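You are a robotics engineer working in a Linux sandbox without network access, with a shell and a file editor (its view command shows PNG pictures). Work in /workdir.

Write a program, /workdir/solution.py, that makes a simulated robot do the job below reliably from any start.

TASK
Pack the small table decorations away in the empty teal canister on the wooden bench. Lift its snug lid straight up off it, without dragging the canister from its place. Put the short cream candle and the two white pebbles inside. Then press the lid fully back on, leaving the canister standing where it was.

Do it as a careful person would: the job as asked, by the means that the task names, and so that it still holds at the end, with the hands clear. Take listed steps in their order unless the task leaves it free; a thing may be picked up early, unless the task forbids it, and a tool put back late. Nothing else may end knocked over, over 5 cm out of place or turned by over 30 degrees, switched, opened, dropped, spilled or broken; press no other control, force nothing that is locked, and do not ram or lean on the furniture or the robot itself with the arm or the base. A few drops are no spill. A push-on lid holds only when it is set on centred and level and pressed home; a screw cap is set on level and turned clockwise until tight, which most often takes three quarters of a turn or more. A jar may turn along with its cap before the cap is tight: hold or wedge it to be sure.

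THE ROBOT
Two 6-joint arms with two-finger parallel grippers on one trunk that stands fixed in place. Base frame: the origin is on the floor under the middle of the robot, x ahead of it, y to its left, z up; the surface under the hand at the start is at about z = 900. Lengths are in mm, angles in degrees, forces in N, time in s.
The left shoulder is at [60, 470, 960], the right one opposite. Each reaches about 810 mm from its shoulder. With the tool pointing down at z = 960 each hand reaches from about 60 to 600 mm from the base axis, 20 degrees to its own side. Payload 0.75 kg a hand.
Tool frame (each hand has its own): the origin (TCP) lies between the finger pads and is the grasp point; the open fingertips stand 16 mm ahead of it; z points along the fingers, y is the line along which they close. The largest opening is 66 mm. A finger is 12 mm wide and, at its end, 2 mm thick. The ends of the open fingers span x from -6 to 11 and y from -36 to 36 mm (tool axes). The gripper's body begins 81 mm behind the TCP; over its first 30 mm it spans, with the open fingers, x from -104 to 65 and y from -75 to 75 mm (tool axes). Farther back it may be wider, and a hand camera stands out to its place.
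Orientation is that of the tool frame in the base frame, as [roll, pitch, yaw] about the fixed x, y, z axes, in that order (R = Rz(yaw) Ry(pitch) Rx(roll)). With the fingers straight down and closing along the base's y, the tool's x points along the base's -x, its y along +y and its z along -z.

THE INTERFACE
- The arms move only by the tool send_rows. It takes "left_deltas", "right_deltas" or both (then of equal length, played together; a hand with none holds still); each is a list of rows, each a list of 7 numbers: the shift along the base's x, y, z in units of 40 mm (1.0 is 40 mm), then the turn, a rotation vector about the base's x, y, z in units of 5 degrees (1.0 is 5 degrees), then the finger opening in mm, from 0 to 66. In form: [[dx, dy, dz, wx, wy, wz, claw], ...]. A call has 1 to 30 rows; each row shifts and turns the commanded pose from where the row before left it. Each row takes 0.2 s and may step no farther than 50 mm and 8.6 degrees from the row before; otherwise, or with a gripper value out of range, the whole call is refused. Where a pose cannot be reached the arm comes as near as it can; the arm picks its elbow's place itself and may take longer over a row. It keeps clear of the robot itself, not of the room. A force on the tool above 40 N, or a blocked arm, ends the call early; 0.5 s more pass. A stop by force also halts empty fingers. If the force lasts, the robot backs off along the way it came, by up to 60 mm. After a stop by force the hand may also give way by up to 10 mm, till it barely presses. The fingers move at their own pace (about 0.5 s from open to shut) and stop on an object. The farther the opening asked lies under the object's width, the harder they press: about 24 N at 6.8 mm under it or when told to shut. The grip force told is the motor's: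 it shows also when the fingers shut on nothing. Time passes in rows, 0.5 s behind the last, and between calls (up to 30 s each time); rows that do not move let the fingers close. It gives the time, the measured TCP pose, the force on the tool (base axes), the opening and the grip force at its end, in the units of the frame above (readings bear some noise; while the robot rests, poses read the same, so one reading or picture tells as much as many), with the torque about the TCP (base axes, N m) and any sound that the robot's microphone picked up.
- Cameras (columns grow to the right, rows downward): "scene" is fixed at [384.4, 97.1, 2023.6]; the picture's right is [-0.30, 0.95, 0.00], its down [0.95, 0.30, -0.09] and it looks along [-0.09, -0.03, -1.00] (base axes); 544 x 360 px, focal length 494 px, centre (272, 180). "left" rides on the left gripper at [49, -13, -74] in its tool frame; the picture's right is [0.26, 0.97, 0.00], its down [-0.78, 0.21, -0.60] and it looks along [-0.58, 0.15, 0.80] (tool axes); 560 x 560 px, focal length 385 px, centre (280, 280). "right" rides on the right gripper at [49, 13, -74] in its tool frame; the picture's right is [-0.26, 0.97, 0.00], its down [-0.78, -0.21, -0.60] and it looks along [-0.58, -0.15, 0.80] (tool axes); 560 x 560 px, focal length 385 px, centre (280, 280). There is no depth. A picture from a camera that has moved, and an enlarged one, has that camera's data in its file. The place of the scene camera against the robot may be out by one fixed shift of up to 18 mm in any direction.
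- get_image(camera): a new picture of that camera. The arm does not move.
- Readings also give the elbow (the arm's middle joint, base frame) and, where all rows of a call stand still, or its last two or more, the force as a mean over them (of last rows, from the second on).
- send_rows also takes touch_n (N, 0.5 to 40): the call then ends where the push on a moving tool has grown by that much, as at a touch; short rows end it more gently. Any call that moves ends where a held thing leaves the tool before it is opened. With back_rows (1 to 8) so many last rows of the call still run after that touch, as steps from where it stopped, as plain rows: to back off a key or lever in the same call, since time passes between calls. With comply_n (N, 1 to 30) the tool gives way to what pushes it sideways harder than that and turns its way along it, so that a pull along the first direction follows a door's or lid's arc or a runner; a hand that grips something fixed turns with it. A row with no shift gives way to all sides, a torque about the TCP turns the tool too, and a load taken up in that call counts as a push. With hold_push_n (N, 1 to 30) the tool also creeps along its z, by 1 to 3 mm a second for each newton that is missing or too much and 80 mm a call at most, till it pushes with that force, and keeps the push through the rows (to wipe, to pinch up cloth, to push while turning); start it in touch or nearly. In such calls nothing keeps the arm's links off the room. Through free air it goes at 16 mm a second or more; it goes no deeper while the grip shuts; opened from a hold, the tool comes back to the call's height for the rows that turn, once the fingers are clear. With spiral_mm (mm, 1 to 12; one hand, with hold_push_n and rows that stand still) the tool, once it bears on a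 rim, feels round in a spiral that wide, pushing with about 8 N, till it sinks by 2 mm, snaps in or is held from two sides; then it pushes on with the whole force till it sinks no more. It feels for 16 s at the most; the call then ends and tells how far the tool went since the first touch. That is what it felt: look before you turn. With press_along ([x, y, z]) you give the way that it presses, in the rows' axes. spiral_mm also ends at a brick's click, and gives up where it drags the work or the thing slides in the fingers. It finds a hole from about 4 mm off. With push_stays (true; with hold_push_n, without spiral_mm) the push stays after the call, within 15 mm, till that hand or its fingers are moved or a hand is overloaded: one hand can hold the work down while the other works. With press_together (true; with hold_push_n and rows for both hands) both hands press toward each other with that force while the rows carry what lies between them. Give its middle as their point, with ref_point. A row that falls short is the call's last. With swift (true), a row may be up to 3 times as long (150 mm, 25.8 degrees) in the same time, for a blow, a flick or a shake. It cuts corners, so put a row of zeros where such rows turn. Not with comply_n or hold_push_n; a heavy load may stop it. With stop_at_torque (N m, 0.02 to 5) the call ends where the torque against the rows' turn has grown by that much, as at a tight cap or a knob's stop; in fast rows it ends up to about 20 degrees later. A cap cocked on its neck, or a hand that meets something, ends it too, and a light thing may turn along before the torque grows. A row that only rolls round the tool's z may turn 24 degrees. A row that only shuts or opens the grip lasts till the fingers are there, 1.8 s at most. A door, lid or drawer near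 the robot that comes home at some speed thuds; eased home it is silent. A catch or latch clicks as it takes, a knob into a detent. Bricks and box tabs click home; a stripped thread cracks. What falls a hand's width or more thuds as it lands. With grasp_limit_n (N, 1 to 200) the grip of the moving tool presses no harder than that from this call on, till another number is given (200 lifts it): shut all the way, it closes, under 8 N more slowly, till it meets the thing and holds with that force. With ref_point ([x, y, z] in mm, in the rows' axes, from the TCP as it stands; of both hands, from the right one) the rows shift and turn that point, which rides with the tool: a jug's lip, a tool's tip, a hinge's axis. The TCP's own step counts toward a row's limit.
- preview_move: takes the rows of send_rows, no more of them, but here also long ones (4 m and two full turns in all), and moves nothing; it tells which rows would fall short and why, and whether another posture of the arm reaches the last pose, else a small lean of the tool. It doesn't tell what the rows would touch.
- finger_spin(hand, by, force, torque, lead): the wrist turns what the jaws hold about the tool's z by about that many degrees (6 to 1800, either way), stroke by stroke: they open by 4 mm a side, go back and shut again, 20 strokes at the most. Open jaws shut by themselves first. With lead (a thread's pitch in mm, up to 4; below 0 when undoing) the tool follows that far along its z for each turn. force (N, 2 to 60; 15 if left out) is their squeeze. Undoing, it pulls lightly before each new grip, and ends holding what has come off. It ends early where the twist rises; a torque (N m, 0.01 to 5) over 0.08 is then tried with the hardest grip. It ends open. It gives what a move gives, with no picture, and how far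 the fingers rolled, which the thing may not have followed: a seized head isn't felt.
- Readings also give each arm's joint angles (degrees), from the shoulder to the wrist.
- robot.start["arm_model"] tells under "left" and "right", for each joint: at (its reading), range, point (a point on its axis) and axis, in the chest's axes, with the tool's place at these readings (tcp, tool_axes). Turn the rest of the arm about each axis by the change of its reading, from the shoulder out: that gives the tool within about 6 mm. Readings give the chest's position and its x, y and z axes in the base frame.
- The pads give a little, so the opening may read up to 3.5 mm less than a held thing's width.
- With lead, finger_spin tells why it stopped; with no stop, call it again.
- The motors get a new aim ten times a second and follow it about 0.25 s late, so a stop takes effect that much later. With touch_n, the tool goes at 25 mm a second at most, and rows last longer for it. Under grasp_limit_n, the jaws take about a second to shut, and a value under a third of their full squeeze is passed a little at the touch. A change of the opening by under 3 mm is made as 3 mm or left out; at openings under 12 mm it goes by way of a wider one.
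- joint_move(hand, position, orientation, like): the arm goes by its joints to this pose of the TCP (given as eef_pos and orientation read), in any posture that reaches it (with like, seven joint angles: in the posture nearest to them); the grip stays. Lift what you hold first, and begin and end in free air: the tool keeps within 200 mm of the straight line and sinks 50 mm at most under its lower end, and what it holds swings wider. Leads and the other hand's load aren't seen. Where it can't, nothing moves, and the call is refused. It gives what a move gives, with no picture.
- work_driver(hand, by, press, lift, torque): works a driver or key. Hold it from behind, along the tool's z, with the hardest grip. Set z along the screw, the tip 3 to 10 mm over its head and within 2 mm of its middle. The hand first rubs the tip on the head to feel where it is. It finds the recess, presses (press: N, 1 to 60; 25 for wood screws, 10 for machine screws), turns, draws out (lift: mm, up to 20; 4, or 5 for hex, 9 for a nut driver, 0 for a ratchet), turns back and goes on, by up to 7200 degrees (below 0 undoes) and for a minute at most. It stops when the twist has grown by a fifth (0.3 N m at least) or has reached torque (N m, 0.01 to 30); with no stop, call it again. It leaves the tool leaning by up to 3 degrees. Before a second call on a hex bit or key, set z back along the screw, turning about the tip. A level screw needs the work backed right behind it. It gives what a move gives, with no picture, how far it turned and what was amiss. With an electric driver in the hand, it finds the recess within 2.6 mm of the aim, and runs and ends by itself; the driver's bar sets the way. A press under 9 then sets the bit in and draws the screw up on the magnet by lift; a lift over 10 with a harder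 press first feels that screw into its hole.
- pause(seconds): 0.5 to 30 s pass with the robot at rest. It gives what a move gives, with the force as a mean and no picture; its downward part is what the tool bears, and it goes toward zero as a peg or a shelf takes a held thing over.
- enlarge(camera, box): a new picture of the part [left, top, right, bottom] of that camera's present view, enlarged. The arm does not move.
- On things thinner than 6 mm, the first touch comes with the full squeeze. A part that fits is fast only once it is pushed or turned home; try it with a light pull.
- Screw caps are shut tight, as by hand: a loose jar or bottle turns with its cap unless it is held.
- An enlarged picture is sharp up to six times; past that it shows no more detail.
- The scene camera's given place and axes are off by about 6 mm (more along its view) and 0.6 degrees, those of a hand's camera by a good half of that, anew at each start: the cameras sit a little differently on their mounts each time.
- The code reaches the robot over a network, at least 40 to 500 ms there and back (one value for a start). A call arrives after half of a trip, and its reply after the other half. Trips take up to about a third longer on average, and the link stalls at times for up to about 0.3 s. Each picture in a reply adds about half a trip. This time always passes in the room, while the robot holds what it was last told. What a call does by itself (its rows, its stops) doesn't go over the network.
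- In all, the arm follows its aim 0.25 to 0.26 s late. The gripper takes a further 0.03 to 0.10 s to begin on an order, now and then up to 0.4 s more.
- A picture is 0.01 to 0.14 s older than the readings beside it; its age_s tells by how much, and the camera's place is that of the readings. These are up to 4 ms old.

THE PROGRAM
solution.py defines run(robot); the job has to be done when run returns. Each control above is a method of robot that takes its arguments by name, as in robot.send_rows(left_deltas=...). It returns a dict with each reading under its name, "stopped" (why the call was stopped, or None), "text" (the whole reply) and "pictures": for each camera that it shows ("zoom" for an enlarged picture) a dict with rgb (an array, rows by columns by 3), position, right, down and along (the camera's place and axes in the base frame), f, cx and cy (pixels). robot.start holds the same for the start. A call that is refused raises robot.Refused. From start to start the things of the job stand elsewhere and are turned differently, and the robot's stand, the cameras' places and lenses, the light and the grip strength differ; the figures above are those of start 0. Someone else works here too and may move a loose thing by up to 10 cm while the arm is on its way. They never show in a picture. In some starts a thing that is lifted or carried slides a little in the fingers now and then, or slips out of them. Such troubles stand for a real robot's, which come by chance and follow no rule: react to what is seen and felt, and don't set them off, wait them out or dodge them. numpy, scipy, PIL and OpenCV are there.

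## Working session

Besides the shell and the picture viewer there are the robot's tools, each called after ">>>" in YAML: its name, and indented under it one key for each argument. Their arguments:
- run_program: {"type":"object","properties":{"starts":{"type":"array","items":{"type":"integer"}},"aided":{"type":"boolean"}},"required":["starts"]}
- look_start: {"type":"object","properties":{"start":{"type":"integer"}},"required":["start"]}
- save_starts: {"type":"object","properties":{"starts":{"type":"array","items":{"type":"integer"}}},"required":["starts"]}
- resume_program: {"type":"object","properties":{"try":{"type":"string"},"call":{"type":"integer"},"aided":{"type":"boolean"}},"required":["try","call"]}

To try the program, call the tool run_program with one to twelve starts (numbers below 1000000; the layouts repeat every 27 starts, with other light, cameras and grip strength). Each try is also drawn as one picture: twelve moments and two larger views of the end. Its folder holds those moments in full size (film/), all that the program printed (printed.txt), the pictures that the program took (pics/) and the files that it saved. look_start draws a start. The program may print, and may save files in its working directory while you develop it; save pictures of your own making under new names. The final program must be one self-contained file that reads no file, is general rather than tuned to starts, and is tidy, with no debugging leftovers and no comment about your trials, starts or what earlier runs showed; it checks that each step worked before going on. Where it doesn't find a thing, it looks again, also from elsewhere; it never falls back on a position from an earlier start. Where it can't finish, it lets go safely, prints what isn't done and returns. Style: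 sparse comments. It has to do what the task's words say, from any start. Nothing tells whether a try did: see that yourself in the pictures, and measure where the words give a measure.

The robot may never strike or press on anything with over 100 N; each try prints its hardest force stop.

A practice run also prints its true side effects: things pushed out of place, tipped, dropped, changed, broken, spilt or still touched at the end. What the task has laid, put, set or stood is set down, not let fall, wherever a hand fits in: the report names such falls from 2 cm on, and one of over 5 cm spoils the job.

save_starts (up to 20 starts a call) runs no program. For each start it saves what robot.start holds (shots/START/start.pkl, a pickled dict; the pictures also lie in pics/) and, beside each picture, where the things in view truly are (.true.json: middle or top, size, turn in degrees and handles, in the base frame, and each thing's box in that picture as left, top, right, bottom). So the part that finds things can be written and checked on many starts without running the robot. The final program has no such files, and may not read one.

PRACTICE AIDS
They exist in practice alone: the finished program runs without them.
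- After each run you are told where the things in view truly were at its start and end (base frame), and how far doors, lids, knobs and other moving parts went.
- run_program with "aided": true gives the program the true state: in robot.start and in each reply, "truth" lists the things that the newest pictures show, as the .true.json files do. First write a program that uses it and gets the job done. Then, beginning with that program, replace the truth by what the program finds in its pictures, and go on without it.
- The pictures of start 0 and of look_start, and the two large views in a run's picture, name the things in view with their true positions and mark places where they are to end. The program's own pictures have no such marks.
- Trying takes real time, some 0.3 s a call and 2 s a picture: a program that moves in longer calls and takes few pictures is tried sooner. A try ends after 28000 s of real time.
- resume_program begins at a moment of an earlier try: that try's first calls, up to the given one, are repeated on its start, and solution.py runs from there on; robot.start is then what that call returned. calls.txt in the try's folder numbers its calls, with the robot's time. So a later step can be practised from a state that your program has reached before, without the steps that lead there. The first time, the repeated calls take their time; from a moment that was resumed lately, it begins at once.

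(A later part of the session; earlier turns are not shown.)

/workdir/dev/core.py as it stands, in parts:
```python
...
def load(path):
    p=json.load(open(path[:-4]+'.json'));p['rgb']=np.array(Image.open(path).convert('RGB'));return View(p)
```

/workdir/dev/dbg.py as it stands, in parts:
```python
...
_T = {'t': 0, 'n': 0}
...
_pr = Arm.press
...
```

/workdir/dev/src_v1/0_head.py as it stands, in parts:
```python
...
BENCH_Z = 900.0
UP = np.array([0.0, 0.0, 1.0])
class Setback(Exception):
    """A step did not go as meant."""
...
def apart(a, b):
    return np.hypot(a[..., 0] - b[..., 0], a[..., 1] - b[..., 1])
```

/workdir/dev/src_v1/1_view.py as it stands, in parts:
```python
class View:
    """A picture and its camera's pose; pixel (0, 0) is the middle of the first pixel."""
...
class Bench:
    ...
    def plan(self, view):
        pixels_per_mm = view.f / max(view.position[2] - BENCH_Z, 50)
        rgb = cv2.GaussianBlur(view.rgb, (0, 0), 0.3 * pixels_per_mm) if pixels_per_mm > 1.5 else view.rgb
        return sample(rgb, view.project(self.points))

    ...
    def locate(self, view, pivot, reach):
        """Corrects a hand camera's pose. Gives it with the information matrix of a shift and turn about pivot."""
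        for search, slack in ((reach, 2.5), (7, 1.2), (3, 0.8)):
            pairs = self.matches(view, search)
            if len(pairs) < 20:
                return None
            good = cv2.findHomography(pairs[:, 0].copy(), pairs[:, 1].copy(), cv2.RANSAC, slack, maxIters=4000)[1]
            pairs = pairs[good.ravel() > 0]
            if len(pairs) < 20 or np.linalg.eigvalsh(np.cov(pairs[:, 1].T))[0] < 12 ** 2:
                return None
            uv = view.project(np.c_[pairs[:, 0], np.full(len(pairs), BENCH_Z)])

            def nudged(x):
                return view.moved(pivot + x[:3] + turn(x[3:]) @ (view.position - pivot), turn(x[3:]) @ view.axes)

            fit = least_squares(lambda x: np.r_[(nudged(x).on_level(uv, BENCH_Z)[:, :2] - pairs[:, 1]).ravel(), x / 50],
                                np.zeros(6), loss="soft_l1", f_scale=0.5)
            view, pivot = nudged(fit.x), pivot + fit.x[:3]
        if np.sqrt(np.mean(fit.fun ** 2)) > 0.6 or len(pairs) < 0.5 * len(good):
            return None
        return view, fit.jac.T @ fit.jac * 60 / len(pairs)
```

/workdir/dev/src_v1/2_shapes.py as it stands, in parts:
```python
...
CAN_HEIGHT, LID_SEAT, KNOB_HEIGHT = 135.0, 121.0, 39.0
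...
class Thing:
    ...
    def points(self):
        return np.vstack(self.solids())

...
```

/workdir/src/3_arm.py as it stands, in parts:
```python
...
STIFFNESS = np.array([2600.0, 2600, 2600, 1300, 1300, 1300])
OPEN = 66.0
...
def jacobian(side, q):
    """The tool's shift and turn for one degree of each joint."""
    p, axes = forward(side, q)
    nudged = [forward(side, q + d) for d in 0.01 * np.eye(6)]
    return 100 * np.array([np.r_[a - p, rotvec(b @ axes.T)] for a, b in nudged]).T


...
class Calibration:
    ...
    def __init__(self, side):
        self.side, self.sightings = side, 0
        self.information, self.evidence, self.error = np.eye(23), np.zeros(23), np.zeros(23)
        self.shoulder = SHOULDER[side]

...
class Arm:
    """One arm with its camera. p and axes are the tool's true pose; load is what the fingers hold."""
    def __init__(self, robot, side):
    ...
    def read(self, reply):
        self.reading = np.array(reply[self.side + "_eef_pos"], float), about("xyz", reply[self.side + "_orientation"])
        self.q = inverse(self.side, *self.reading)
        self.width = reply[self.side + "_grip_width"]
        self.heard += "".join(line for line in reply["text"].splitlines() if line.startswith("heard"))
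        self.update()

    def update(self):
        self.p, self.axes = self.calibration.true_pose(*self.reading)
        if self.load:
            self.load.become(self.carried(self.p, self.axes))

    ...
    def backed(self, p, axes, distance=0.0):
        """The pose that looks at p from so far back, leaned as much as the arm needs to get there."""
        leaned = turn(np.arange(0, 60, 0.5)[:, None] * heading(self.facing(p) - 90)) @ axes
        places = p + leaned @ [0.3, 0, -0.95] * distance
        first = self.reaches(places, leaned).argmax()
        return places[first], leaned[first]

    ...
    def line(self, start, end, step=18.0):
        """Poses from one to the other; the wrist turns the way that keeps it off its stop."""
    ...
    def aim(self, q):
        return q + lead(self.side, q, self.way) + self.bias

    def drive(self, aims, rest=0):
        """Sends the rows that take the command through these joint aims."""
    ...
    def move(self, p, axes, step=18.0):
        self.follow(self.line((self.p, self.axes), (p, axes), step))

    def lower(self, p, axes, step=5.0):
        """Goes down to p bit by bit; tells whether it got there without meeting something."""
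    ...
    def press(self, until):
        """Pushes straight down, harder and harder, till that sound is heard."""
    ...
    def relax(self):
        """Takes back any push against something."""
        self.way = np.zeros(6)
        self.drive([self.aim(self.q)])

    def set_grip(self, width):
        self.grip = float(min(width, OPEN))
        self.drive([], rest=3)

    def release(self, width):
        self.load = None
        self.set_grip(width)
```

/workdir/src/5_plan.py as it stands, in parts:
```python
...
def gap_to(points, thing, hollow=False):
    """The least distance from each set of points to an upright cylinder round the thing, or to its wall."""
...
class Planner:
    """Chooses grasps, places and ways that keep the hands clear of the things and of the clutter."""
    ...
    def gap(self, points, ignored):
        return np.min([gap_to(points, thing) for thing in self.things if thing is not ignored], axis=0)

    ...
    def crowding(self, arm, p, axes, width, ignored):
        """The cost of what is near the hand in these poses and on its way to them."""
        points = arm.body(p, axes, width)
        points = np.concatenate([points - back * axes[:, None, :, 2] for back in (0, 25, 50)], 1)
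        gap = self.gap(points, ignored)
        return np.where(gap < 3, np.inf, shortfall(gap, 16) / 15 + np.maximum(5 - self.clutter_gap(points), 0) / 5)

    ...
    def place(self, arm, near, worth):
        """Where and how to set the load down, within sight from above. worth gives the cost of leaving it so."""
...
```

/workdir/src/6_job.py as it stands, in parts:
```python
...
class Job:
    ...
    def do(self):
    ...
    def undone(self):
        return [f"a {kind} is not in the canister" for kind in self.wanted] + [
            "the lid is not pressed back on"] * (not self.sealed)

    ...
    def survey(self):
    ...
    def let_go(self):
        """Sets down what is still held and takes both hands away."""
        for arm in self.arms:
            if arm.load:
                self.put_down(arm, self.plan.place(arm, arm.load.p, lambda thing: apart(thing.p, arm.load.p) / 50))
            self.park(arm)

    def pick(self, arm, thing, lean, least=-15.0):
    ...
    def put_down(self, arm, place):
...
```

```bash
cd /workdir; cat src/3_arm.py src/4_scene.py
```

```text
SHOULDER = {"left": np.array([60.0, 470.0, 960.0]), "right": np.array([60.0, -470.0, 960.0])}
PARKED = np.array([240.0, 0.0, 200.0])
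UPPER_ARM, FOREARM, HAND, ELBOW_BEND = 305.85, 300.0, 199.7, 11.23
WRIST_TO_TOOL = np.array([[0.0, 0, 1], [0, 1, 0], [-1, 0, 0]])
STRETCH = 585.0
# For each joint: the tool's travel for one degree, and the servo's stiffness in N mm a degree.
LEVER = np.radians([500.0, 500, 350, 200, 200, 60])
STIFFNESS = np.array([2600.0, 2600, 2600, 1300, 1300, 1300])
OPEN = 66.0
FINGERTIP = np.array([2.65, 0.0, 17.3])
GRIP_DEPTH = 6.7


def forward(side, q):
    axes = about("z", q[0])
    p = SHOULDER[side] + axes @ about("y", q[1] + ELBOW_BEND)[:, 2] * UPPER_ARM
    axes = axes @ about("y", q[1] + q[2] - 90)
    p = p + axes[:, 0] * FOREARM
    axes = axes @ about("XYX", q[3:])
    return p + axes[:, 0] * HAND, axes @ WRIST_TO_TOOL


def inverse(side, p, axes):
    wrist = p - axes[:, 2] * HAND - SHOULDER[side]
    d = np.clip(norm(wrist), 50, UPPER_ARM + FOREARM - 3)
    rise = np.degrees(np.arctan2(wrist[2], np.hypot(*wrist[:2])))
    upper = rise + np.degrees(np.arccos((UPPER_ARM ** 2 + d * d - FOREARM ** 2) / (2 * UPPER_ARM * d)))
    fore = rise - np.degrees(np.arccos((FOREARM ** 2 + d * d - UPPER_ARM ** 2) / (2 * FOREARM * d)))
    rest = Rotation.from_matrix(about("ZY", [bearing(wrist), -fore]).T @ axes @ WRIST_TO_TOOL.T)
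    shoulder = 90 - upper - ELBOW_BEND
    return np.r_[bearing(wrist), shoulder, 90 - fore - shoulder, rest.as_euler("XYX", degrees=True)]


def lead(side, q, way):
    """How far each joint's aim must lie ahead, against friction and sag, to move it one way (1, -1) or hold it (0)."""
    play = 0.5 + 0.0016 * apart(forward(side, q)[0], SHOULDER[side])
    return np.array([0, 0.52 - play, -0.5, 0, 0.1, 0]) + way * np.array([0.16, play, 0.45, 0.12, 0.28, 0.12])


def jacobian(side, q):
    """The tool's shift and turn for one degree of each joint."""
    p, axes = forward(side, q)
    nudged = [forward(side, q + d) for d in 0.01 * np.eye(6)]
    return 100 * np.array([np.r_[a - p, rotvec(b @ axes.T)] for a, b in nudged]).T


def tool_axes(toward, lean=0.0):
    """Fingers down, then leaned so that they point toward that bearing; they close across it."""
    return about("ZY", np.stack(np.broadcast_arrays(toward, -lean), -1)) @ np.diag([-1.0, 1, -1])


def tool_bearing(axes):
    return bearing(np.cross(axes[:, 1], UP))


def finger_points(width):
    """Points on the edges of each finger, in the tool's frame."""
    return np.array([[(FINGERTIP[0] * (1 - s / 64) + x * (4.7 + 0.35 * s), y * (width / 2 + thick), FINGERTIP[2] - s)
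                      for s in range(0, 65, 4) for x in (-1, 1) for thick in (0, min(2.5 + 0.47 * s, 28))]
                     for y in (-1, 1)])


def box_points(*spans):
    return np.array(list(product(*(np.linspace(a, b, (b - a) // 26 + 2) for a, b in spans))))


# The fingers' rail, the two camera housings and the motor of the right hand, in its frame; the left mirrors it.
HAND_BODY = np.vstack([box_points((-20, 20), (-75, 75), (-105, -70)), box_points((40, 65), (-4, 30), (-97, -72)),
                       box_points((-104, -55), (-21, 21), (-140, -95)), box_points((-35, 35), (-35, 35), (-235, -105))])
UNDER_WRIST = box_points((-130, 0), (-25, 25), (-50, -50))


def fingertip_corners(rgb, side):
    """Pixels of the four inner corners of the open fingertips."""
    value = cv2.GaussianBlur(rgb.max(-1).astype(np.float32), (0, 0), 0.7)
    dark = opened(cv2.resize(value[:, ::-1] if side == "left" else value, None, fx=3, fy=3) < 105, 4)
    corners = []
    for (left, top, right, bottom), ways in (((80, 180, 230, 330), ((0.2, -1), (1, -0.15))),
                                             ((345, 120, 490, 265), ((-0.65, -0.75), (-1, 0.25)))):
        found = cv2.findContours(dark[3 * top:3 * bottom, 3 * left:3 * right], cv2.RETR_EXTERNAL, cv2.CHAIN_APPROX_NONE)[0]
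        if not found:
            return None
        points = (max(found, key=cv2.contourArea)[:, 0] + 0.5) / 3 - 0.5 + (left, top)
        corners += [points[points @ way > (points @ way).max() - 0.3].mean(0) for way in ways]
    return np.array(corners) * [-1, 1] + [rgb.shape[1] - 1, 0] if side == "left" else np.array(corners)


class Calibration:
    """How an arm's true pose differs from its readings, as learnt from its pictures."""

    def __init__(self, side):
        self.side, self.sightings = side, 0
        self.information, self.evidence, self.error = np.eye(23), np.zeros(23), np.zeros(23)
        self.shoulder = SHOULDER[side]

    def modes(self, p, axes):
        """Shifts and turns of the tool from joint offsets, sag, the map's own error and the tool's mounting."""
        joints = jacobian(self.side, inverse(self.side, p, axes))
        eye, zero, arm = np.eye(3), np.zeros((3, 3)), p - [400, 0, BENCH_Z]
        return np.hstack([2 * joints, joints[:, 1:5] * joints[2, 1:5] / 5, np.vstack([15 * eye, zero]),
                          0.7 * np.vstack([np.radians(np.cross(eye, arm).T), eye]), np.r_[0.01 * arm, 0, 0, 0][:, None],
                          np.vstack([4 * axes, zero]), np.vstack([zero, 2 * axes])])

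    def true_pose(self, p, axes):
        off = self.modes(p, axes) @ self.error
        return p + off[:3], turn(off[3:]) @ axes

    def as_read(self, p, axes):
        read = p, axes
        for _ in range(3):
            off = self.modes(*read) @ self.error
            read = p - off[:3], turn(-off[3:]) @ axes
        return read

    def add(self, read, true, information):
        off = np.r_[true[0] - read[0], rotvec(true[1] @ read[1].T)]
        weight = np.linalg.inv(np.linalg.inv(information) + np.diag([0.4, 0.4, 0.4, 0.1, 0.1, 0.1]) ** 2)
        modes = self.modes(*read)
        self.information += modes.T @ weight @ modes
        self.evidence += modes.T @ weight @ off
        self.error = np.linalg.solve(self.information, self.evidence)
        self.sightings += 1
        inward = -55 * np.sign(SHOULDER[self.side][1])
        p, axes = SHOULDER[self.side] + 580 * heading(inward), tool_axes(inward, 15)
        true_p, true_axes = self.true_pose(p, axes)
        self.shoulder = SHOULDER[self.side] + true_p - p - (true_axes - axes)[:, 2] * HAND


class Arm:
    """One arm with its camera. p and axes are the tool's true pose; load is what the fingers hold."""

    def __init__(self, robot, side):
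        self.robot, self.side, self.bench = robot, side, None
        self.inward = 1 if side == "right" else -1
        self.calibration = Calibration(side)
        self.grip, self.way, self.bias = OPEN, np.zeros(6), np.zeros(6)
        self.load = self.hold = self.plumb = None
        self.heard = ""
        self.read(robot.start)
        self.command = forward(side, self.aim(self.q))
        view = View(robot.start["pictures"][side])
        self.camera_axes = self.axes.T @ view.axes
        self.camera_place, self.camera_places = self.axes.T @ (view.position - self.p), []

    def read(self, reply):
        self.reading = np.array(reply[self.side + "_eef_pos"], float), about("xyz", reply[self.side + "_orientation"])
        self.q = inverse(self.side, *self.reading)
        self.width = reply[self.side + "_grip_width"]
        self.heard += "".join(line for line in reply["text"].splitlines() if line.startswith("heard"))
        self.update()

    def update(self):
        self.p, self.axes = self.calibration.true_pose(*self.reading)
        if self.load:
            self.load.become(self.carried(self.p, self.axes))

    def carried(self, p, axes):
        return replace(self.hold, p=p + axes @ self.hold.p, axes=axes @ self.hold.axes)

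    def note_hold(self, thing):
        self.hold = replace(thing, p=self.axes.T @ (thing.p - self.p), axes=self.axes.T @ thing.axes)
        self.update()

    def levelled(self, toward):
        """Axes of the tool, facing that bearing, with which the load is as level as it stood."""
        axes = Rotation.align_vectors(UP, self.load.axes @ self.plumb)[0].as_matrix() @ self.axes
        return about("z", toward - tool_bearing(axes)) @ axes

    def standing(self, site, axes):
        """Where the tool is when, with these axes, its load stands on the bench at site."""
        lowest = (axes[..., 2, :] @ self.hold.points().T).min(-1, keepdims=True)
        return (site - axes @ self.hold.p) * [1, 1, 0] + UP * (BENCH_Z - lowest)

    def posed(self, view):
        view = view.moved(self.p + self.axes @ self.camera_place, self.axes @ self.camera_axes)
        for finger in finger_points(self.width - 2):
            view.hide(self.p + finger @ self.axes.T)
        return view

    def look(self):
        """Takes a picture and learns from it where the camera sits and where the hand is."""
        view = View(self.robot.get_image(camera=self.side)["pictures"][self.side])
        self.measure_camera(view)
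        sightings = self.calibration.sightings
        found = self.bench.locate(self.posed(view), self.p, 25 if sightings > 1 else 75)
        if found:
            axes = found[0].axes @ self.camera_axes.T
            p = found[0].position - axes @ self.camera_place
            if sightings < 4 or norm(p - self.p) < 15:
                self.calibration.add(self.reading, (p, axes), found[1])
                self.update()
        return self.posed(view)

    def measure_camera(self, view):
        """Finds the camera's place on the hand from the open fingertips."""
        seen = fingertip_corners(view.rgb, self.side) if self.width > OPEN - 1 else None
        if seen is None:
            return
        half = self.inward * self.width / 2
        corners = [(x, y, 16.0) for y in (-half, half) for x in (7.4, -2.1)]
        best = least_squares(lambda x: (view.moved(x, self.camera_axes).project(corners) - seen).ravel(), self.camera_place)
        if abs(best.fun).max() < 3.5:
            self.camera_places.append(best.x)
            self.camera_place = np.median(self.camera_places, axis=0)

    def facing(self, p):
        return bearing(p - self.calibration.shoulder)

    def reaches(self, p, axes):
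        return np.linalg.norm(p - axes[..., 2] * HAND - self.calibration.shoulder, axis=-1) <= STRETCH

    def backed(self, p, axes, distance=0.0):
        """The pose that looks at p from so far back, leaned as much as the arm needs to get there."""
        leaned = turn(np.arange(0, 60, 0.5)[:, None] * heading(self.facing(p) - 90)) @ axes
        places = p + leaned @ [0.3, 0, -0.95] * distance
        first = self.reaches(places, leaned).argmax()
        return places[first], leaned[first]

    def body(self, p, axes, width):
        """Points on the hand, its load and the wrist, for one pose or for many."""
        own = np.vstack([HAND_BODY * [1, self.inward, 1], *finger_points(width)] + ([self.hold.points()] if self.load else []))
        wrist = (p - axes[..., 2] * HAND)[..., None, :]
        under = wrist + UNDER_WRIST @ about("z", self.facing(wrist.reshape(-1, 3).mean(0))).T
        return np.concatenate([p[..., None, :] + own @ axes.swapaxes(-1, -2), under], -2)

    def line(self, start, end, step=18.0):
        """Poses from one to the other; the wrist turns the way that keeps it off its stop."""
        shift, spin = end[0] - start[0], rotvec(end[1] @ start[1].T)
        rolls = [inverse(self.side, start[0] + shift * k, turn(spin * k) @ start[1])[5] for k in (0, 0.5, 1)]
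        if abs(np.diff(rolls)).max() > 180:
            spin *= 1 - 360 / norm(spin)
        count = int(np.ceil(max(norm(shift) / step, norm(spin) / 5, 1)))
        return [(start[0] + shift * k, turn(spin * k) @ start[1]) for k in np.arange(1, count + 1) / count]

    def aim(self, q):
        return q + lead(self.side, q, self.way) + self.bias

    def drive(self, aims, rest=0):
        """Sends the rows that take the command through these joint aims."""
        rows = []
        for p, axes in (forward(self.side, aim) for aim in aims):
            shift, spin = p - self.command[0], rotvec(axes @ self.command[1].T)
            count = int(max(norm(shift) / 45, norm(spin) / 8.3)) + 1
            rows += [np.r_[shift / 40 / count, spin / 5 / count, self.grip].tolist()] * count
            self.command = p, axes
        rows += [[0.0] * 6 + [self.grip]] * rest
        for k in range(0, len(rows), 30):
            reply = self.robot.send_rows(**{self.side + "_deltas": rows[k:k + 30]})
            self.read(reply)
            if reply["stopped"]:
                self.command, self.bias = self.reading, np.zeros(6)
                break
        if self.load and self.width < 8:
            kind, self.load = self.load.kind, None
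            raise Setback(f"the {kind} slipped out of the fingers")
        if reply["stopped"]:
            raise Setback(f"the {self.side} arm was stopped: {reply['stopped']}")

    def follow(self, path):
        """Runs through true poses, and learns from how far each joint falls short."""
        q, aims = self.q, []
        for pose in path:
            goal = inverse(self.side, *self.calibration.as_read(*pose))
            way = np.sign(goal - q)
            moving = abs(goal - q) * LEVER > np.where(way == self.way, 0.2, 0.7)
            q, self.way = np.where(moving, goal, q), np.where(moving, way, self.way)
            aims.append(self.aim(q))
        self.drive(aims)
        self.bias = np.clip(self.bias + 0.6 * (q - self.q), -2.5, 2.5)

    def move(self, p, axes, step=18.0):
        self.follow(self.line((self.p, self.axes), (p, axes), step))

    def lower(self, p, axes, step=5.0):
        """Goes down to p bit by bit; tells whether it got there without meeting something."""
        bias, rise = self.bias, jacobian(self.side, self.q)[2]
        for pose in self.line((self.p, self.axes), (p, axes), step) + [(p, axes)] * 3:
            self.follow([pose])
            if self.p[2] < p[2] + 1:
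                return True
            if self.p[2] > pose[0][2] + 1.5 and rise @ (bias - self.bias) > 9:
                break
        self.bias = bias
        self.relax()
        return self.p[2] < p[2] + 4

    def press(self, until):
        """Pushes straight down, harder and harder, till that sound is heard."""
        q, levers = self.q, -np.degrees(jacobian(self.side, self.q)[2])
        self.way = np.where(abs(levers) > 40, np.sign(levers), 0)
        for force in np.arange(1.5, 30, 1.5):
            if until in self.heard:
                break
            self.drive([self.aim(q) + force * levers / STIFFNESS])
        self.relax()

    def relax(self):
        """Takes back any push against something."""
        self.way = np.zeros(6)
        self.drive([self.aim(self.q)])

    def set_grip(self, width):
        self.grip = float(min(width, OPEN))
        self.drive([], rest=3)

    def release(self, width):
        self.load = None
        self.set_grip(width)


class Overhead:
    """The scene camera."""

    def __init__(self, robot):
        self.robot, self.shift = robot, np.zeros(3)
        self.whole = View(robot.start["pictures"]["scene"])

    def placed(self, picture):
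        return View(picture, picture["position"] + self.shift)

    def look(self):
        self.whole = self.placed(self.robot.get_image(camera="scene")["pictures"]["scene"])
        return self.whole

    def enlarged(self, middle, times):
        size = np.array(self.whole.rgb.shape[1::-1])
        box = np.round(size / times)
        corner = np.clip(np.round(middle - box / 2), 0, size - box)
        reply = self.robot.enlarge(camera="scene", box=[int(v) for v in np.r_[corner, corner + box]])
        return self.placed(reply["pictures"]["zoom"])

    def close_up(self, thing):
        uv = self.whole.project(thing.points())
        times = self.whole.rgb.shape[0] / (np.ptp(uv, axis=0).max() + 30)
        return self.enlarged((uv.min(0) + uv.max(0)) / 2, np.clip(times, 1, 6))

    def set_height(self):
        """Corrects the camera's height by how large the lid looks on the shut canister."""
        for lid in spot(self.look(), "lid", rise=6)[:1]:
            lid = fit(self.close_up(lid), lid, 8, rise=25)
            off = BENCH_Z + LID_SEAT - lid.p[2]
            if lid.match > 0.5 and abs(off) < 45:
                self.shift[2] = off
                self.whole = self.placed(self.whole.picture)

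    def tiles(self, times=2.7):
        """Enlarged pictures that show all of the bench that the hands work on."""
        points = np.array(list(product(range(270, 640, 20), range(-480, 460, 20), [BENCH_Z])))
        uv = self.whole.project(points[self.whole.sees(points)])
        size = np.array(self.whole.rgb.shape[1::-1])
        box = size / times
        middles = np.array(list(product(*np.linspace(box / 2, size - box / 2, 21).T)))
        shown = np.all(abs(np.clip(uv, 6, size - 7) - middles[:, None]) < box / 2 - 4, axis=-1)
        views = []
        while shown.sum(1).max() > 0.01 * len(uv):
            best = shown.sum(1).argmax()
            views.append(self.enlarged(middles[best], times))
            shown &= ~shown[best]
        return views
```

```bash
cd /workdir; cat src/5_plan.py; cat dev/dbg.py
```

```text
CLUTTER_HEIGHT = 45.0


@dataclass
class Choice:
    cost: float
    p: np.ndarray
    axes: np.ndarray


def cheapest(costs, places, axes, surcharge, batch=16):
    """The pose of least cost; the surcharge on poses is worked out only as long as they can still win."""
    best, order = Choice(np.inf, places[0], axes[0]), np.argsort(costs)
    for some in np.split(order, range(batch, len(order), batch)):
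        if costs[some[0]] >= best.cost:
            break
        for cost, k in zip(costs[some] + surcharge(places[some], axes[some]), some):
            if cost < best.cost:
                best = Choice(cost, places[k], axes[k])
    return best


def grid(*values):
    return np.array(list(product(*values)), float).T


def shortfall(gap, wanted):
    return np.maximum(wanted - gap, 0) ** 2


def gap_to(points, thing, hollow=False):
    """The least distance from each set of points to an upright cylinder round the thing, or to its wall."""
    own = thing.points()
    side = apart(points, thing.p) - apart(own, thing.p).max()
    if hollow:
        side = abs(side + 1) - 1
    over = points[..., 2] - own[:, 2].max()
    return np.where((side > 0) & (over > 0), np.hypot(side, over), np.maximum(side, over)).min(-1)


def clear_strip(view, things):
    """The x of the bench's front edge and of the clutter at its back, either side of the things."""
    view = view.moved(view.position)
    for thing in things:
        view.hide(thing.points())
    x, y = np.mgrid[200:700:2, -300:300:4]
    uv = view.project(np.stack([x, y, np.full(x.shape, BENCH_Z)], -1))
    seen = cv2.erode(sample(view.clear, uv), disc(2)) > 0
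    red, green, _ = np.moveaxis(np.log(cv2.medianBlur(sample(view.rgb, uv), 5) + 5.0), -1, 0)
    middle = np.median([thing.p[0] for thing in things])
    light, hue = (level - np.median(level[seen & (abs(x - middle) < 30)]) for level in (red, green - red))
    wood = seen & (light > -0.22) & (hue > -0.08) & (hue < 0.1)
    rows = x[median_filter(wood.sum(1) / (seen.sum(1) + 5), 15) < 0.6, 0]
    return rows[rows < middle].max(initial=200), rows[rows > middle].min(initial=700) - 20


class Planner:
    """Chooses grasps, places and ways that keep the hands clear of the things and of the clutter."""

    def __init__(self, view, things):
        self.overhead, self.things = view, things
        self.front, self.back = clear_strip(view, things)

    def gap(self, points, ignored):
        return np.min([gap_to(points, thing) for thing in self.things if thing is not ignored], axis=0)

    def clutter_gap(self, points):
        return np.maximum(self.back - points[..., 0], points[..., 2] - BENCH_Z - CLUTTER_HEIGHT).min(-1)

    def crowding(self, arm, p, axes, width, ignored):
        """The cost of what is near the hand in these poses and on its way to them."""
        points = arm.body(p, axes, width)
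        points = np.concatenate([points - back * axes[:, None, :, 2] for back in (0, 25, 50)], 1)
        gap = self.gap(points, ignored)
        return np.where(gap < 3, np.inf, shortfall(gap, 16) / 15 + np.maximum(5 - self.clutter_gap(points), 0) / 5)

    def grasp(self, arm, thing, lean, least=-15.0, like=None):
        """The best way to take a thing, with the hand leaning by about lean and turned much as in like."""
        swings, leans = grid(range(-90, 91, 10), np.arange(least, 47.5, 5))
        axes = tool_axes(arm.facing(thing.p) + swings, leans)
        p = thing.grip_point() - axes @ (FINGERTIP - UP * GRIP_DEPTH)
        spans = np.ptp(thing.solids()[-1] @ axes[..., 1].T, axis=0)
        costs = (leans - lean) ** 2 / 100 + (swings / 70) ** 2 + (spans - spans.min()) / 2.5
        if like is not None:
            costs += 0.7 * (np.linalg.norm(rotvec(axes @ like.T), axis=1) > 9)
        costs[~arm.reaches(p + UP * (28 if thing.kind == "lid" else 5), axes) | (spans > OPEN - 10)] = np.inf
        return cheapest(costs, p, axes, lambda p, axes: self.crowding(arm, p, axes, min(spans.min() + 26, OPEN), thing))

    def place(self, arm, near, worth):
        """Where and how to set the load down, within sight from above. worth gives the cost of leaving it so."""
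        x, y, swings = grid(range(-200, 201, 20), range(-200, 201, 20), range(-60, 61, 20))
        sites = at_height(near, BENCH_Z) + np.c_[x, y, 0 * x]
        level = arm.carried(np.zeros(3), arm.levelled(0))
        radius = apart(level.points(), level.p).max()
        axes = turn((arm.facing(sites) + swings)[:, None] * UP) @ arm.levelled(0)
        p = arm.standing(sites, axes)
        room = np.minimum(sites[:, 0] - self.front, self.back - sites[:, 0]) - radius
        hidden = ~self.overhead.sees(sites, 35)
        hidden |= beyond(self.overhead, self.things[0].points(), self.overhead.project(sites)) < radius / 2
        costs = (swings / 70) ** 2 + shortfall(room, 60) / 600 + np.hypot(x, y) / 200 + 3 * hidden
        costs[(room < 12) | (self.gap(sites[:, None], arm.load) < radius + 22) | ~arm.reaches(p + UP * 10, axes)] = np.inf

        def surcharge(p, axes):
            crowding = self.crowding(arm, p, axes, min(arm.width + 18, OPEN), arm.load)
            return [cost + worth(arm.carried(*pose)) if cost < np.inf else cost for cost, *pose in zip(crowding, p, axes)]

        return cheapest(costs, p, axes, surcharge)

    def way_in(self, arm, canister, candle):
        """The deepest pose in which the fingers can let go: the candle to one side, a pebble away from it."""
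        facing = arm.facing(canister.p)
        swings, leans, depths, shifts = grid(range(-90, 91, 15), range(0, 37, 4), range(24, 66, 2), range(-3, 16, 3))
        axes = tool_axes(facing + swings, leans)
        mouth = canister.p + UP * CAN_HEIGHT + np.cross(axes[..., 1], UP) * shifts[:, None]
        p = mouth + axes[..., 2] * (depths - FINGERTIP[2])[:, None]
        middles = p + axes @ arm.hold.p
        costs = (middles[:, 2] - BENCH_Z) / 8 + (swings / 90) ** 2
        if arm.load.kind == "candle":
            costs += slant(axes @ arm.hold.axes @ arm.plumb) ** 2 / 25 - abs((middles - canister.p) @ heading(facing + 90)) / 5
        elif candle:
            costs += shortfall(apart(middles, candle.p), 44) / 80
        costs[~arm.reaches(p, axes)] = np.inf

        def touching(p, axes):
            return np.where(gap_to(arm.body(p, axes, arm.width + 7), canister, hollow=True) > 2, 0, np.inf)

        return cheapest(costs, p, axes, touching, 200)

    def route(self, arm, p, axes):
        """The lowest way to a pose that keeps clear."""
        def gaps(poses):
            points = arm.body(*map(np.array, zip(*poses)), max(arm.width, arm.grip))
            return np.minimum(self.gap(points, arm.load), self.clutter_gap(points))

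        start, end = (arm.p, arm.axes), arm.backed(p, axes)
        at_ends, ways = gaps([start, end]), []
        for lift in (None, 0, 25, 50, 75, 100, 130, 160):
            over = [] if lift is None else [(at_height(q, max(arm.p[2], p[2]) + lift), a) for q, a in (start, end)]
            stops = [start, *over, end]
            path = [arm.backed(*pose) for a, b in zip(stops, stops[1:]) for pose in arm.line(a, b)]
            from_ends = np.array([[norm(q - start[0]), norm(q - end[0])] for q, _ in path])
            gap = gaps(path)
            lack = (np.minimum((at_ends + 0.5 * from_ends).min(1) - 2, 28) - gap).max()
            if lack <= 0:
                return path
            if gap.min() > min(at_ends.min() - 3, 8):
                ways.append((lack + len(path) / 10, path))
        if not ways:
            raise Setback("there is no clear way for the hand")
        return min(ways, key=lambda way: way[0])[1]


# ---------------- development tracing (not in the final program)
import time as _t, os as _os
np.set_printoptions(precision=1, suppress=True, linewidth=200)
_T = {'t': 0, 'n': 0}
def _wrap(cls, name, show):
    f = getattr(cls, name)
    def g(self, *a, **k):
        try:
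            r = f(self, *a, **k)
        except Setback as e:
            print('   !!', name, e); raise
        s = show(self, r, *a, **k)
        if s: print('%6.1f' % _T['t'], name, s)
        return r
    setattr(cls, name, g)
def _th(t): return '%s%s %s m%.2f' % (t.kind, '~' if t.lying() else '', t.p, t.match) + (' yaw%.0f sz%s' % (bearing(t.axes[:, 0]) % 180, (t.size * [38, 27, 21])[:2]) if t.kind == 'pebble' else '')
def _ch(arm, c): return 'c%.1f p%s swing%.0f lean%.0f' % (c.cost, c.p, tool_bearing(c.axes) - arm.facing(c.p), slant(c.axes[:, 2]) * np.sign(c.axes[2, 0] * -1 + 1e-9))
_rd = Arm.read
def _read(self, reply):
    _T['t'] = reply['time']; _T['reply'] = reply
    _rd(self, reply)
    h = [l for l in reply['text'].splitlines() if l.startswith('heard')]
    if h or reply['stopped']: print('%6.1f' % _T['t'], '   >>', h, reply['stopped'] or '', 'p', self.p, 'w', self.width)
    open('trace.txt', 'a').write('%6.1f %s p%s F%s w%.1f lean%.1f way%s bias%s %s\n' % (_T['t'], self.side[0], self.p, np.array(reply[self.side + '_force']), self.width, slant(self.axes[:, 2]), self.way.astype(int), self.bias, h or ''))
    if 'pushes' in _T: _T['pushes'].append('%.1f' % self.p[2])
Arm.read = _read
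_lw = Arm.lower
def _lower(self, p, axes, **k):
    _T['pushes'] = []
    try: r = _lw(self, p, axes, **k)
    finally: print('%6.1f' % _T['t'], '   lower to', p, 'off', self.p - p, ' '.join(_T.pop('pushes')))
    return r
Arm.lower = _lower
_pr = Arm.press
def _press(self, *a):
    _T['pushes'] = []; p = self.p
    try: _pr(self, *a)
    finally: print('%6.1f' % _T['t'], '   press from', p, 'moved', self.p - p, ' '.join(_T.pop('pushes')))
Arm.press = _press
_fo = Arm.follow
def _follow(self, path):
    b = self.bias; _fo(self, path)
    import pickle
    pickle.dump(dict(side=self.side, n=len(path), goal=inverse(self.side, *self.calibration.as_read(*path[-1])), q=self.q, way=self.way, bias=b, err=self.p - path[-1][0], load=self.load and self.load.kind, t=_T['t']), open('moves.pkl', 'ab'))
Arm.follow = _follow
def _draw(view, t, name):
    im = view.rgb.copy(); im[view.clear == 0] = im[view.clear == 0] // 2 + np.array([0, 0, 70], np.uint8)
    for s in t.solids():
        cv2.polylines(im, [np.round(np.clip(silhouette(view, s)[0], -3000, 3000) * 16).astype(np.int32)], True, (255, 0, 255), 1, cv2.LINE_AA, 4)
    _T['n'] += 1
    cv2.putText(im, '%s %.2f t%.0f' % (t.kind, t.match, _T['t']), (5, 30), 0, 0.6, (255, 0, 0), 2)
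    cv2.imwrite('fit%03d_%s.jpg' % (_T['n'], name), im[..., ::-1])
    import pickle
    pickle.dump((view.picture['f'], view.picture['cx'], view.picture['cy'], cv2.imencode('.png', view.rgb)[1], view.position, view.axes, np.packbits(view.clear), t.kind, t.p, t.axes, t.size), open('fit%03d.pkl' % _T['n'], 'wb'))
_lk = Arm.look
def _look(self):
    p, n = self.p.copy(), self.calibration.sightings
    v = _lk(self); _T['view'] = v
    _T['look'] = 'reg%s' % (self.p - p) if self.calibration.sightings > n else 'NOREG'
    return v
Arm.look = _look
_sg = Job.sight
def _sight(self, arm, thing):
    p = thing.p.copy()
    try: return _sg(self, arm, thing)
    finally:
        _draw(_T['view'], thing, thing.kind); print('%6.1f' % _T['t'], '  sight#%d' % _T['n'], arm.side, _th(thing), 'd', thing.p - p, _T['look'])
Job.sight = _sight
_sl = Job.sight_load
def _sight_load(self, arm):
    t = arm.load; p, a = t.p.copy(), t.axes.copy(); h = arm.hold
    _sl(self, arm)
    if t.kind != 'pebble':
        _draw(_T['view'], t, 'held'); print('%6.1f' % _T['t'], '  held#%d' % _T['n'], _th(t), 'dhold', arm.hold.p - h.p, 'tilt', rotvec(arm.hold.axes @ h.axes.T), 'SAME' if arm.hold is h else '', _T['look'])
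Job.sight_load = _sight_load
_wrap(Job, 'survey', lambda s, r: ' | '.join(_th(t) for t in s.plan.things))
_wrap(Job, 'pick', lambda s, r, arm, thing, *a: '%s %s w%.1f %s' % (arm.side, thing.kind, arm.width, _ch(arm, Choice(0, arm.p, arm.axes))))
_wrap(Planner, 'place', lambda s, r, arm, *a: _ch(arm, r))
_wrap(Planner, 'way_in', lambda s, r, arm, can, c: _ch(arm, r) + ' item%s' % (arm.carried(r.p, r.axes).p - can.p))
_wrap(Overhead, 'set_height', lambda s, r: str(s.shift))
_wrap(Arm, 'set_grip', lambda s, r, w: '%.0f -> %.1f z%.1f' % (w, s.width, s.p[2]))
_run = run
def run(robot):
    t0 = _t.process_time()
    _run(robot)
    print('END t', _T['t'], 'cpu %.0f' % (_t.process_time() - t0))
```

```bash
cd /workdir; cat src/6_job.py; cat dev/e13.py
```

```text
SURE = {"canister": 0.5, "lid": 0.55, "candle": 0.7, "pebble": 0.75}
# How far a hand should lean to take each kind: for the canister, and for handing it on by way of the bench.
PACKING_LEAN, RELAY_LEAN = {"candle": 27.0, "pebble": 10.0}, 25.0
AWKWARD = 6.0
SETBACKS = 10


class Job:
    def __init__(self, robot):
        self.scene = Overhead(robot)
        self.left, self.right = self.arms = Arm(robot, "left"), Arm(robot, "right")
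        self.plan = self.canister = self.lid = self.candle_inside = None
        self.items, self.wanted = [], ["candle", "pebble", "pebble"]
        self.lid_fast, self.sealed = True, False

    def do(self):
        for arm in self.arms:
            self.park(arm)
        self.scene.set_height()
        bench = Bench(self.scene.tiles())
        for arm in self.arms:
            arm.bench = bench
            arm.look()
        setbacks = 0
        while not self.sealed:
            try:
                self.survey()
                if self.lid.on_canister:
                    self.uncover()
                elif self.wanted:
                    self.pack()
                else:
                    self.cover()
            except Setback as setback:
                setbacks += 1
                if setbacks > SETBACKS:
                    raise
                print(f"Trying again: {setback}.")
            self.let_go()

    def undone(self):
        return [f"a {kind} is not in the canister" for kind in self.wanted] + [
            "the lid is not pressed back on"] * (not self.sealed)

    # Finding things

    def views(self):
        """Pictures of the bench: from above first, then from the hands."""
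        yield self.scene.whole
        yield self.scene.look()
        for arm in self.arms:
            for toward, distance in ((60, 430), (30, 330), (-10, 260)):
                p = at_height(SHOULDER[arm.side] + distance * heading(arm.inward * toward), 1140)
                arm.move(*arm.backed(p, tool_axes(arm.inward * toward)))
                yield arm.look()
            self.park(arm)

    def find(self, kind, count=1, others=()):
        """Up to count things of a kind, away from the others."""
        found = []
        for view in self.views() if count else ():
            for thing in spot(view, kind):
                if len(found) == count or any(gap_to(at_height(thing.p, BENCH_Z)[None], o) < 0 for o in [*others, *found]):
                    continue
                if view is self.scene.whole and thing.match < 0.9:
                    thing = fit(self.scene.close_up(thing), thing, 8)
                if thing.match > SURE[kind]:
                    found.append(thing)
            if len(found) == count:
                break
        for arm in self.arms:
            self.park(arm)
        return found

    def survey(self):
        self.scene.look()
        self.lid = next(iter(self.find("lid")), None)
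        if not self.lid:
            raise Setback("the lid is not to be seen")
        if self.lid.on_canister:
            self.canister = Thing("canister", at_height(self.lid.p, BENCH_Z))
        else:
            self.canister = next(iter(self.find("canister", others=[self.lid])), None)
        if not self.canister:
            raise Setback("the canister is not to be seen")
        things = [self.canister, self.lid]
        for kind in ("candle", "pebble"):
            things += self.find(kind, self.wanted.count(kind), things)
        self.items = things[2:]
        self.plan = self.plan or Planner(self.scene.whole, things)
        self.plan.things = things

    def sight(self, arm, thing):
        """Measures a thing anew with the hand's camera; gives how far it was from where it was thought to be."""
        view = arm.look()
        if arm.load:
            view.hide(arm.load.points())
        rise = 2.5 * (thing.kind in ("lid", "canister"))
        seen = fit(view, thing, 12, rise)
        if seen.match < 0.8:
            known = [other for other in self.plan.things if other is not thing and other.kind == thing.kind]
            for other in spot(view, thing.kind, rise):
                near = apart(other.p, thing.p) < 130 and all(apart(other.p, k.p) > 20 for k in known)
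                if near and other.match > seen.match + 0.1:
                    seen = other
        if seen.match < 0.5:
            raise Setback(f"the {thing.kind} is not where it was")
        shift = apart(seen.p, thing.p)
        thing.become(seen)
        return shift

    def sight_load(self, arm):
        """Measures how the load sits in the fingers."""
        if arm.load.kind != "pebble":
            seen = fit(arm.look(), arm.load, 8, rise=4, tilt=6)
            if seen.match > 0.6:
                arm.note_hold(seen)

    # Moving things

    def travel(self, arm, p, axes):
        while self.plan.gap(arm.body(arm.p, arm.axes, arm.width), arm.load) < 1 and arm.p[2] < BENCH_Z + 220:
            arm.move(*arm.backed(arm.p + UP * 20, arm.axes), step=7)
        arm.follow(self.plan.route(arm, p, axes))

    def park(self, arm):
        p = arm.calibration.shoulder + PARKED
        if norm(arm.p - p) > 60 and self.plan:
            self.travel(arm, p, tool_axes(0))
        elif norm(arm.p - p) > 60:
            arm.move(p, tool_axes(0))

    def let_go(self):
        """Sets down what is still held and takes both hands away."""
        for arm in self.arms:
            if arm.load:
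                self.put_down(arm, self.plan.place(arm, arm.load.p, lambda thing: apart(thing.p, arm.load.p) / 50))
            self.park(arm)

    def pick(self, arm, thing, lean, least=-15.0):
        arm.grip, axes, shift = OPEN, None, np.inf
        for distance in (120, 55, 55, 55, 55):
            grasp = self.plan.grasp(arm, thing, lean, least, axes)
            if grasp.cost == np.inf:
                raise Setback(f"the {arm.side} hand cannot get at the {thing.kind}")
            if shift < 5:
                break
            axes = grasp.axes
            self.travel(arm, *arm.backed(grasp.p, axes, distance))
            shift = max(self.sight(arm, thing), distance - 55)
        else:
            raise Setback(f"the {thing.kind} does not stay in place")
        p, axes = grasp.p, grasp.axes
        span = np.ptp(thing.solids()[-1] @ axes[:, 1])
        arm.grip = min(span + 22, OPEN)
        arm.move(p - 32 * axes[:, 2], axes, step=10)
        if arm.lower(p, axes):
            arm.set_grip(0)
        if not 0.6 * span < arm.width < span + 8:
            arm.set_grip(span + 22)
            arm.move(arm.p - 45 * axes[:, 2], axes)
            raise Setback(f"the fingers missed the {thing.kind}")
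        off = (thing.p - arm.p) @ arm.axes[:, 1]
        arm.load, arm.plumb = thing, thing.axes.T @ UP
        arm.note_hold(replace(thing, p=thing.p - off * arm.axes[:, 1], on_canister=False))
        held = arm.p
        for height in (15, 28, 42) if thing.kind == "lid" else (25,):
            arm.move(*arm.backed(held + UP * height, axes), step=4)

    def put_down(self, arm, place):
        if place.cost == np.inf:
            raise Setback(f"there is no room for the {arm.load.kind}")
        self.travel(arm, place.p + UP * 24, place.axes)
        site = place.p + place.axes @ arm.hold.p
        self.sight_load(arm)
        axes = arm.levelled(tool_bearing(place.axes))
        arm.lower(arm.standing(site, axes) - UP, axes, step=4)
        arm.relax()
        arm.release(arm.width + 18)
        arm.move(*arm.backed(arm.p - 45 * axes[:, 2], axes), step=10)

    # The steps of the job

    def uncover(self):
        arm = self.right
        arm.heard = ""
        self.pick(arm, self.lid, 0.0, 0.0)
        self.lid_fast = False
        aside = self.canister.p + [0, -190, 0]
        self.put_down(arm, self.plan.place(arm, aside, lambda lid: apart(lid.p, aside) / 40))

    def pack(self):
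        if not self.items:
            raise Setback(f"a {self.wanted[0]} is not to be seen")

        def packing_cost(thing):
            return self.plan.grasp(self.right, thing, PACKING_LEAN[thing.kind]).cost

        def relay_cost(thing):
            return self.plan.grasp(self.left, thing, RELAY_LEAN, 10.0).cost

        item = min(self.items, key=lambda thing: (self.wanted.index(thing.kind), min(packing_cost(thing), relay_cost(thing))))
        if packing_cost(item) > AWKWARD and relay_cost(item) < np.inf:
            self.pick(self.left, item, RELAY_LEAN, 10.0)
            self.plan.things.remove(item)
            self.put_down(self.left, self.plan.place(self.left, self.canister.p * [1, 0, 1], packing_cost))
            self.plan.things.append(item)
            self.park(self.left)
        self.pick(self.right, item, PACKING_LEAN[item.kind])
        self.put_in(self.right)

    def put_in(self, arm):
        item, canister = arm.load, self.canister
        self.sight_load(arm)
        for _ in range(4):
            way = self.plan.way_in(arm, canister, self.candle_inside)
            if way.cost == np.inf:
                raise Setback("the hand cannot get into the canister")
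            under = (arm.hold.points() @ way.axes[2]).min()
            entry = at_height(canister.p - way.axes @ arm.hold.p, BENCH_Z + CAN_HEIGHT + 14 - min(under, -20))
            self.travel(arm, *arm.backed(entry - 60 * heading(tool_bearing(way.axes)), way.axes))
            if self.sight(arm, canister) < 6:
                break
        way = self.plan.way_in(arm, canister, self.candle_inside)
        entry = arm.backed(at_height(canister.p - way.axes @ arm.hold.p, entry[2]), way.axes)
        arm.move(*entry, step=10)
        halfway = arm.backed(way.p + UP * 25, way.axes)
        arm.move(*halfway, step=6)
        arm.lower(way.p, way.axes, step=5)
        held = arm.width
        arm.release(held + 7)
        arm.set_grip(held - 12)
        if item.kind == "candle":
            self.candle_inside = item
        self.wanted.remove(item.kind)
        self.plan.things.remove(item)
        arm.move(*halfway, step=8)
        arm.move(*entry, step=10)

    def cover(self):
        arm, canister = self.right, self.canister
        press = self.plan.grasp(arm, Thing("lid", canister.p + UP * (LID_SEAT + 5)), 0.0, 0.0)
        if press.cost == np.inf:
            raise Setback("the canister is out of reach")
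        lean = float(slant(press.axes[:, 2]))
        for distance in (60, 30):
            self.travel(arm, *arm.backed(press.p, press.axes, distance))
            self.sight(arm, canister)
        self.pick(arm, self.lid, lean, lean)
        seat = canister.p + UP * LID_SEAT
        toward = tool_bearing(press.axes)
        self.travel(arm, seat + UP * 36 - arm.levelled(toward) @ arm.hold.p, arm.levelled(toward))
        for nudge in ((0, 0), (0, 0), (3, 0), (-3, 0), (0, 3), (0, -3)):
            self.sight_load(arm)
            axes = arm.levelled(toward)
            p = seat + axes @ ([*nudge, 0] - arm.hold.p)
            arm.move(p + UP * 28, axes, step=5)
            arm.heard = ""
            if arm.lower(p + UP * 5, axes, step=3):
                break
            arm.move(p + UP * 30, axes, step=5)
        else:
            raise Setback("the lid does not go over the rim")
        arm.press("snap")
        arm.release(OPEN)
        arm.move(*arm.backed(arm.p, axes, 45), step=8)
        if "snap" not in arm.heard or "pop" in arm.heard.split("snap")[-1]:
            raise Setback("the lid did not snap on")
        self.lid.on_canister = True
        self.sight(arm, self.lid)
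        self.sealed = True


def run(robot):
    job = Job(robot)
    try:
        job.do()
    except (Setback, robot.Refused) as trouble:
        print(f"Stopped: {trouble}. Not done: {'; '.join(job.undone())}.")
        job.let_go()

def _do(self):
    for arm in self.arms: self.park(arm)
    self.scene.set_height()
    bench = Bench(self.scene.tiles())
    for arm in self.arms:
        arm.bench = bench; arm.look()
    self.wanted = []
    for k in range(6):
        try:
            self.survey()
            self.uncover() if self.lid.on_canister else self.cover()
        except Setback as e: print('Trying again', e)
        self.let_go()
Job.do = _do
```

```bash
cd /workdir; cp -r src dev/src_v2; python3 - <<'EOF'
import re
def sub(path, old, new, n=1):
    s = open(path).read()
    assert s.count(old) >= 1, (path, old)
    if n == 1: assert s.count(old) == 1, (path, old, s.count(old))
    open(path, 'w').write(s.replace(old, new))

A='src/3_arm.py'
sub(A, '''        self.heard += "".join(line for line in reply["text"].splitlines() if line.startswith("heard"))
        self.update()
''', '''        self.listen(reply)
        self.update()

    def listen(self, reply):
        self.heard += "".join(line for line in reply["text"].splitlines() if line.startswith("heard"))
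''')
sub(A, '''        view = View(self.robot.get_image(camera=self.side)["pictures"][self.side])
''', '''        reply = self.robot.get_image(camera=self.side)
        self.listen(reply)
        view = View(reply["pictures"][self.side])
''')
sub(A, '''    def press(self, until):
        """Pushes straight down, harder and harder, till that sound is heard."""
        q, levers = self.q, -np.degrees(jacobian(self.side, self.q)[2])
        self.way = np.where(abs(levers) > 40, np.sign(levers), 0)
        for force in np.arange(1.5, 30, 1.5):
            if until in self.heard:
                break
            self.drive([self.aim(q) + force * levers / STIFFNESS])
        self.relax()
''', '''    def pushes(self):
        """Pushes straight down, harder at each step; yields the force."""
        q, levers = self.q, -np.degrees(jacobian(self.side, self.q)[2])
        self.way = np.where(abs(levers) > 40, np.sign(levers), 0)
        for force in np.arange(2.0, 30, 2):
            self.drive([self.aim(q) + force * levers / STIFFNESS])
            yield force
''')
sub(A, 'self.grip = float(min(width, OPEN))', 'self.grip = float(np.clip(width, 0, OPEN))')

V='src/1_view.py'
sub(V, '''            pairs = pairs[good.ravel() > 0]
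''', '''            pairs = pairs[:0] if good is None else pairs[good.ravel() > 0]
''')

P='src/5_plan.py'
sub(P, '''    def __init__(self, view, things):
        self.overhead, self.things = view, things
''', '''    def __init__(self, view, things, arms):
        self.overhead, self.things, self.arms = view, things, arms
''')
sub(P, '''    def gap(self, points, ignored):
        return np.min([gap_to(points, thing) for thing in self.things if thing is not ignored], axis=0)
''', '''    def gap(self, points, ignored=None):
        """The least distance from each set of points to the things that no hand holds."""
        skipped = [ignored] + [arm.load for arm in self.arms]
        return np.min([gap_to(points, thing) for thing in self.things if thing not in skipped], axis=0)
''')
sub(P, 'def crowding(self, arm, p, axes, width, ignored):', 'def crowding(self, arm, p, axes, width, ignored=None):')
sub(P, 'self.gap(sites[:, None], arm.load)', 'self.gap(sites[:, None])')
sub(P, 'min(arm.width + 18, OPEN), arm.load)', 'min(arm.width + 18, OPEN))')
sub(P, 'self.gap(points, arm.load)', 'self.gap(points)')

J='src/6_job.py'
sub(J, '''        self.lid_fast, self.sealed = True, False
''', '''        self.sealed = False
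''')
sub(J, '''            try:
                self.survey()
''', '''            try:
                self.let_go()
                self.survey()
''')
sub(J, '''                print(f"Trying again: {setback}.")
            self.let_go()
''', '''                print(f"Trying again: {setback}.")

    def lid_fast(self):
        """The lid pops as it comes loose and snaps as it takes hold."""
        return self.right.heard.rfind("snap") >= self.right.heard.rfind("pop")
''')
sub(J, '''        self.items = things[2:]
        self.plan = self.plan or Planner(self.scene.whole, things)
        self.plan.things = things
''', '''        for lost in self.items:
            missing = self.wanted.count(lost.kind) > sum(thing.kind == lost.kind for thing in things)
            if missing and apart(lost.p, self.canister.p) < 75:
                self.note_packed(lost)
        self.items = things[2:]
        self.plan = self.plan or Planner(self.scene.whole, things, self.arms)
        self.plan.things = things

    def note_packed(self, item):
        self.wanted.remove(item.kind)
        if item.kind == "candle":
            self.candle_inside = item
''')
sub(J, 'arm.width), arm.load) < 1', 'arm.width)) < 1')
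sub(J, '''        arm.relax()
        arm.release(arm.width + 18)
''', '''        arm.relax()
        thing = arm.load
        arm.release(arm.width + 18)
        thing.p = thing.p + UP * (BENCH_Z - thing.points()[:, 2].min())
''')
sub(J, '''        arm.heard = ""
        self.pick(arm, self.lid, 0.0, 0.0)
        self.lid_fast = False
''', '''        self.pick(arm, self.lid, 0.0, 0.0)
        if self.lid_fast():
            arm.lower(arm.p + self.canister.p + UP * LID_SEAT - self.lid.p, arm.axes, step=4)
            arm.release(OPEN)
            raise Setback("the lid did not come off")
''')
sub(J, '''            self.plan.things.remove(item)
            self.put_down(self.left, self.plan.place(self.left, self.canister.p * [1, 0, 1], packing_cost))
            self.plan.things.append(item)
''', '''            self.put_down(self.left, self.plan.place(self.left, self.canister.p * [1, 0, 1], packing_cost))
''')
sub(J, '''        arm.lower(way.p, way.axes, step=5)
        held = arm.width
        arm.release(held + 7)
        arm.set_grip(held - 12)
        if item.kind == "candle":
            self.candle_inside = item
        self.wanted.remove(item.kind)
        self.plan.things.remove(item)
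        arm.move(*halfway, step=8)
''', '''        if not arm.lower(way.p, way.axes, step=5) and item.p[2] > BENCH_Z + CAN_HEIGHT - 12:
            raise Setback(f"the {item.kind} does not go into the canister")
        held = arm.width
        for _ in range(3):
            arm.release(held + 7)
            arm.set_grip(held - 12)
            if arm.width < held - 8:
                break
            # It lies on the others, still between the fingers.
            arm.set_grip(held + 7)
            arm.move(*arm.backed(arm.p + UP * 10, way.axes), step=5)
        self.note_packed(item)
        self.items.remove(item)
        self.plan.things.remove(item)
        arm.move(*halfway, step=8)
''')
sub(J, '''            arm.heard = ""
            if arm.lower''', '''            if arm.lower''')
sub(J, '''        arm.press("snap")
        arm.release(OPEN)
        arm.move(*arm.backed(arm.p, axes, 45), step=8)
        if "snap" not in arm.heard or "pop" in arm.heard.split("snap")[-1]:
            raise Setback("the lid did not snap on")
''', '''        # The fingers open under the push and end it on the lid's top, so that they cannot pull the lid loose again.
        for force in arm.pushes():
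            if self.lid_fast() and arm.load:
                arm.release(arm.width + 16)
            elif self.lid_fast() and force >= 10:
                break
        arm.relax()
        arm.release(OPEN)
        arm.move(*arm.backed(arm.p, axes, 50), step=8)
        if not self.lid_fast():
            raise Setback("the lid did not snap on")
''')
sub(J, '''    try:
        job.do()
    except (Setback, robot.Refused) as trouble:
        print(f"Stopped: {trouble}. Not done: {'; '.join(job.undone())}.")
        job.let_go()
''', '''    for stage in (job.do, job.let_go):
        try:
            stage()
        except (Setback, robot.Refused) as trouble:
            print(f"Stopped: {trouble}.")
    print(f"Not done: {'; '.join(job.undone())}." if job.undone() else "The decorations are packed and the lid is on.")
''')
D='dev/dbg.py'
s=open(D).read()
a=s.index('_pr = Arm.press'); b=s.index('_fo = Arm.follow')
s=s[:a]+'''_pr = Arm.pushes
def _pushes(self):
    p = self.p
    for f in _pr(self):
        print('%6.1f' % _T['t'], '   push %.0f moved' % f, self.p - p, 'lid z', self.load.p[2] if self.load else '')
        yield f
Arm.pushes = _pushes
'''+s[b:]
open(D,'w').write(s)
EOF
dev/mk.sh; grep -h "heard" runs/01[5-8]*/printed.txt | sed 's/.*>> //; s/\].*//' | sort | uniq -c
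```

```text
1268 solution.py
     19 ['heard: pop'
     16 ['heard: snap'
```

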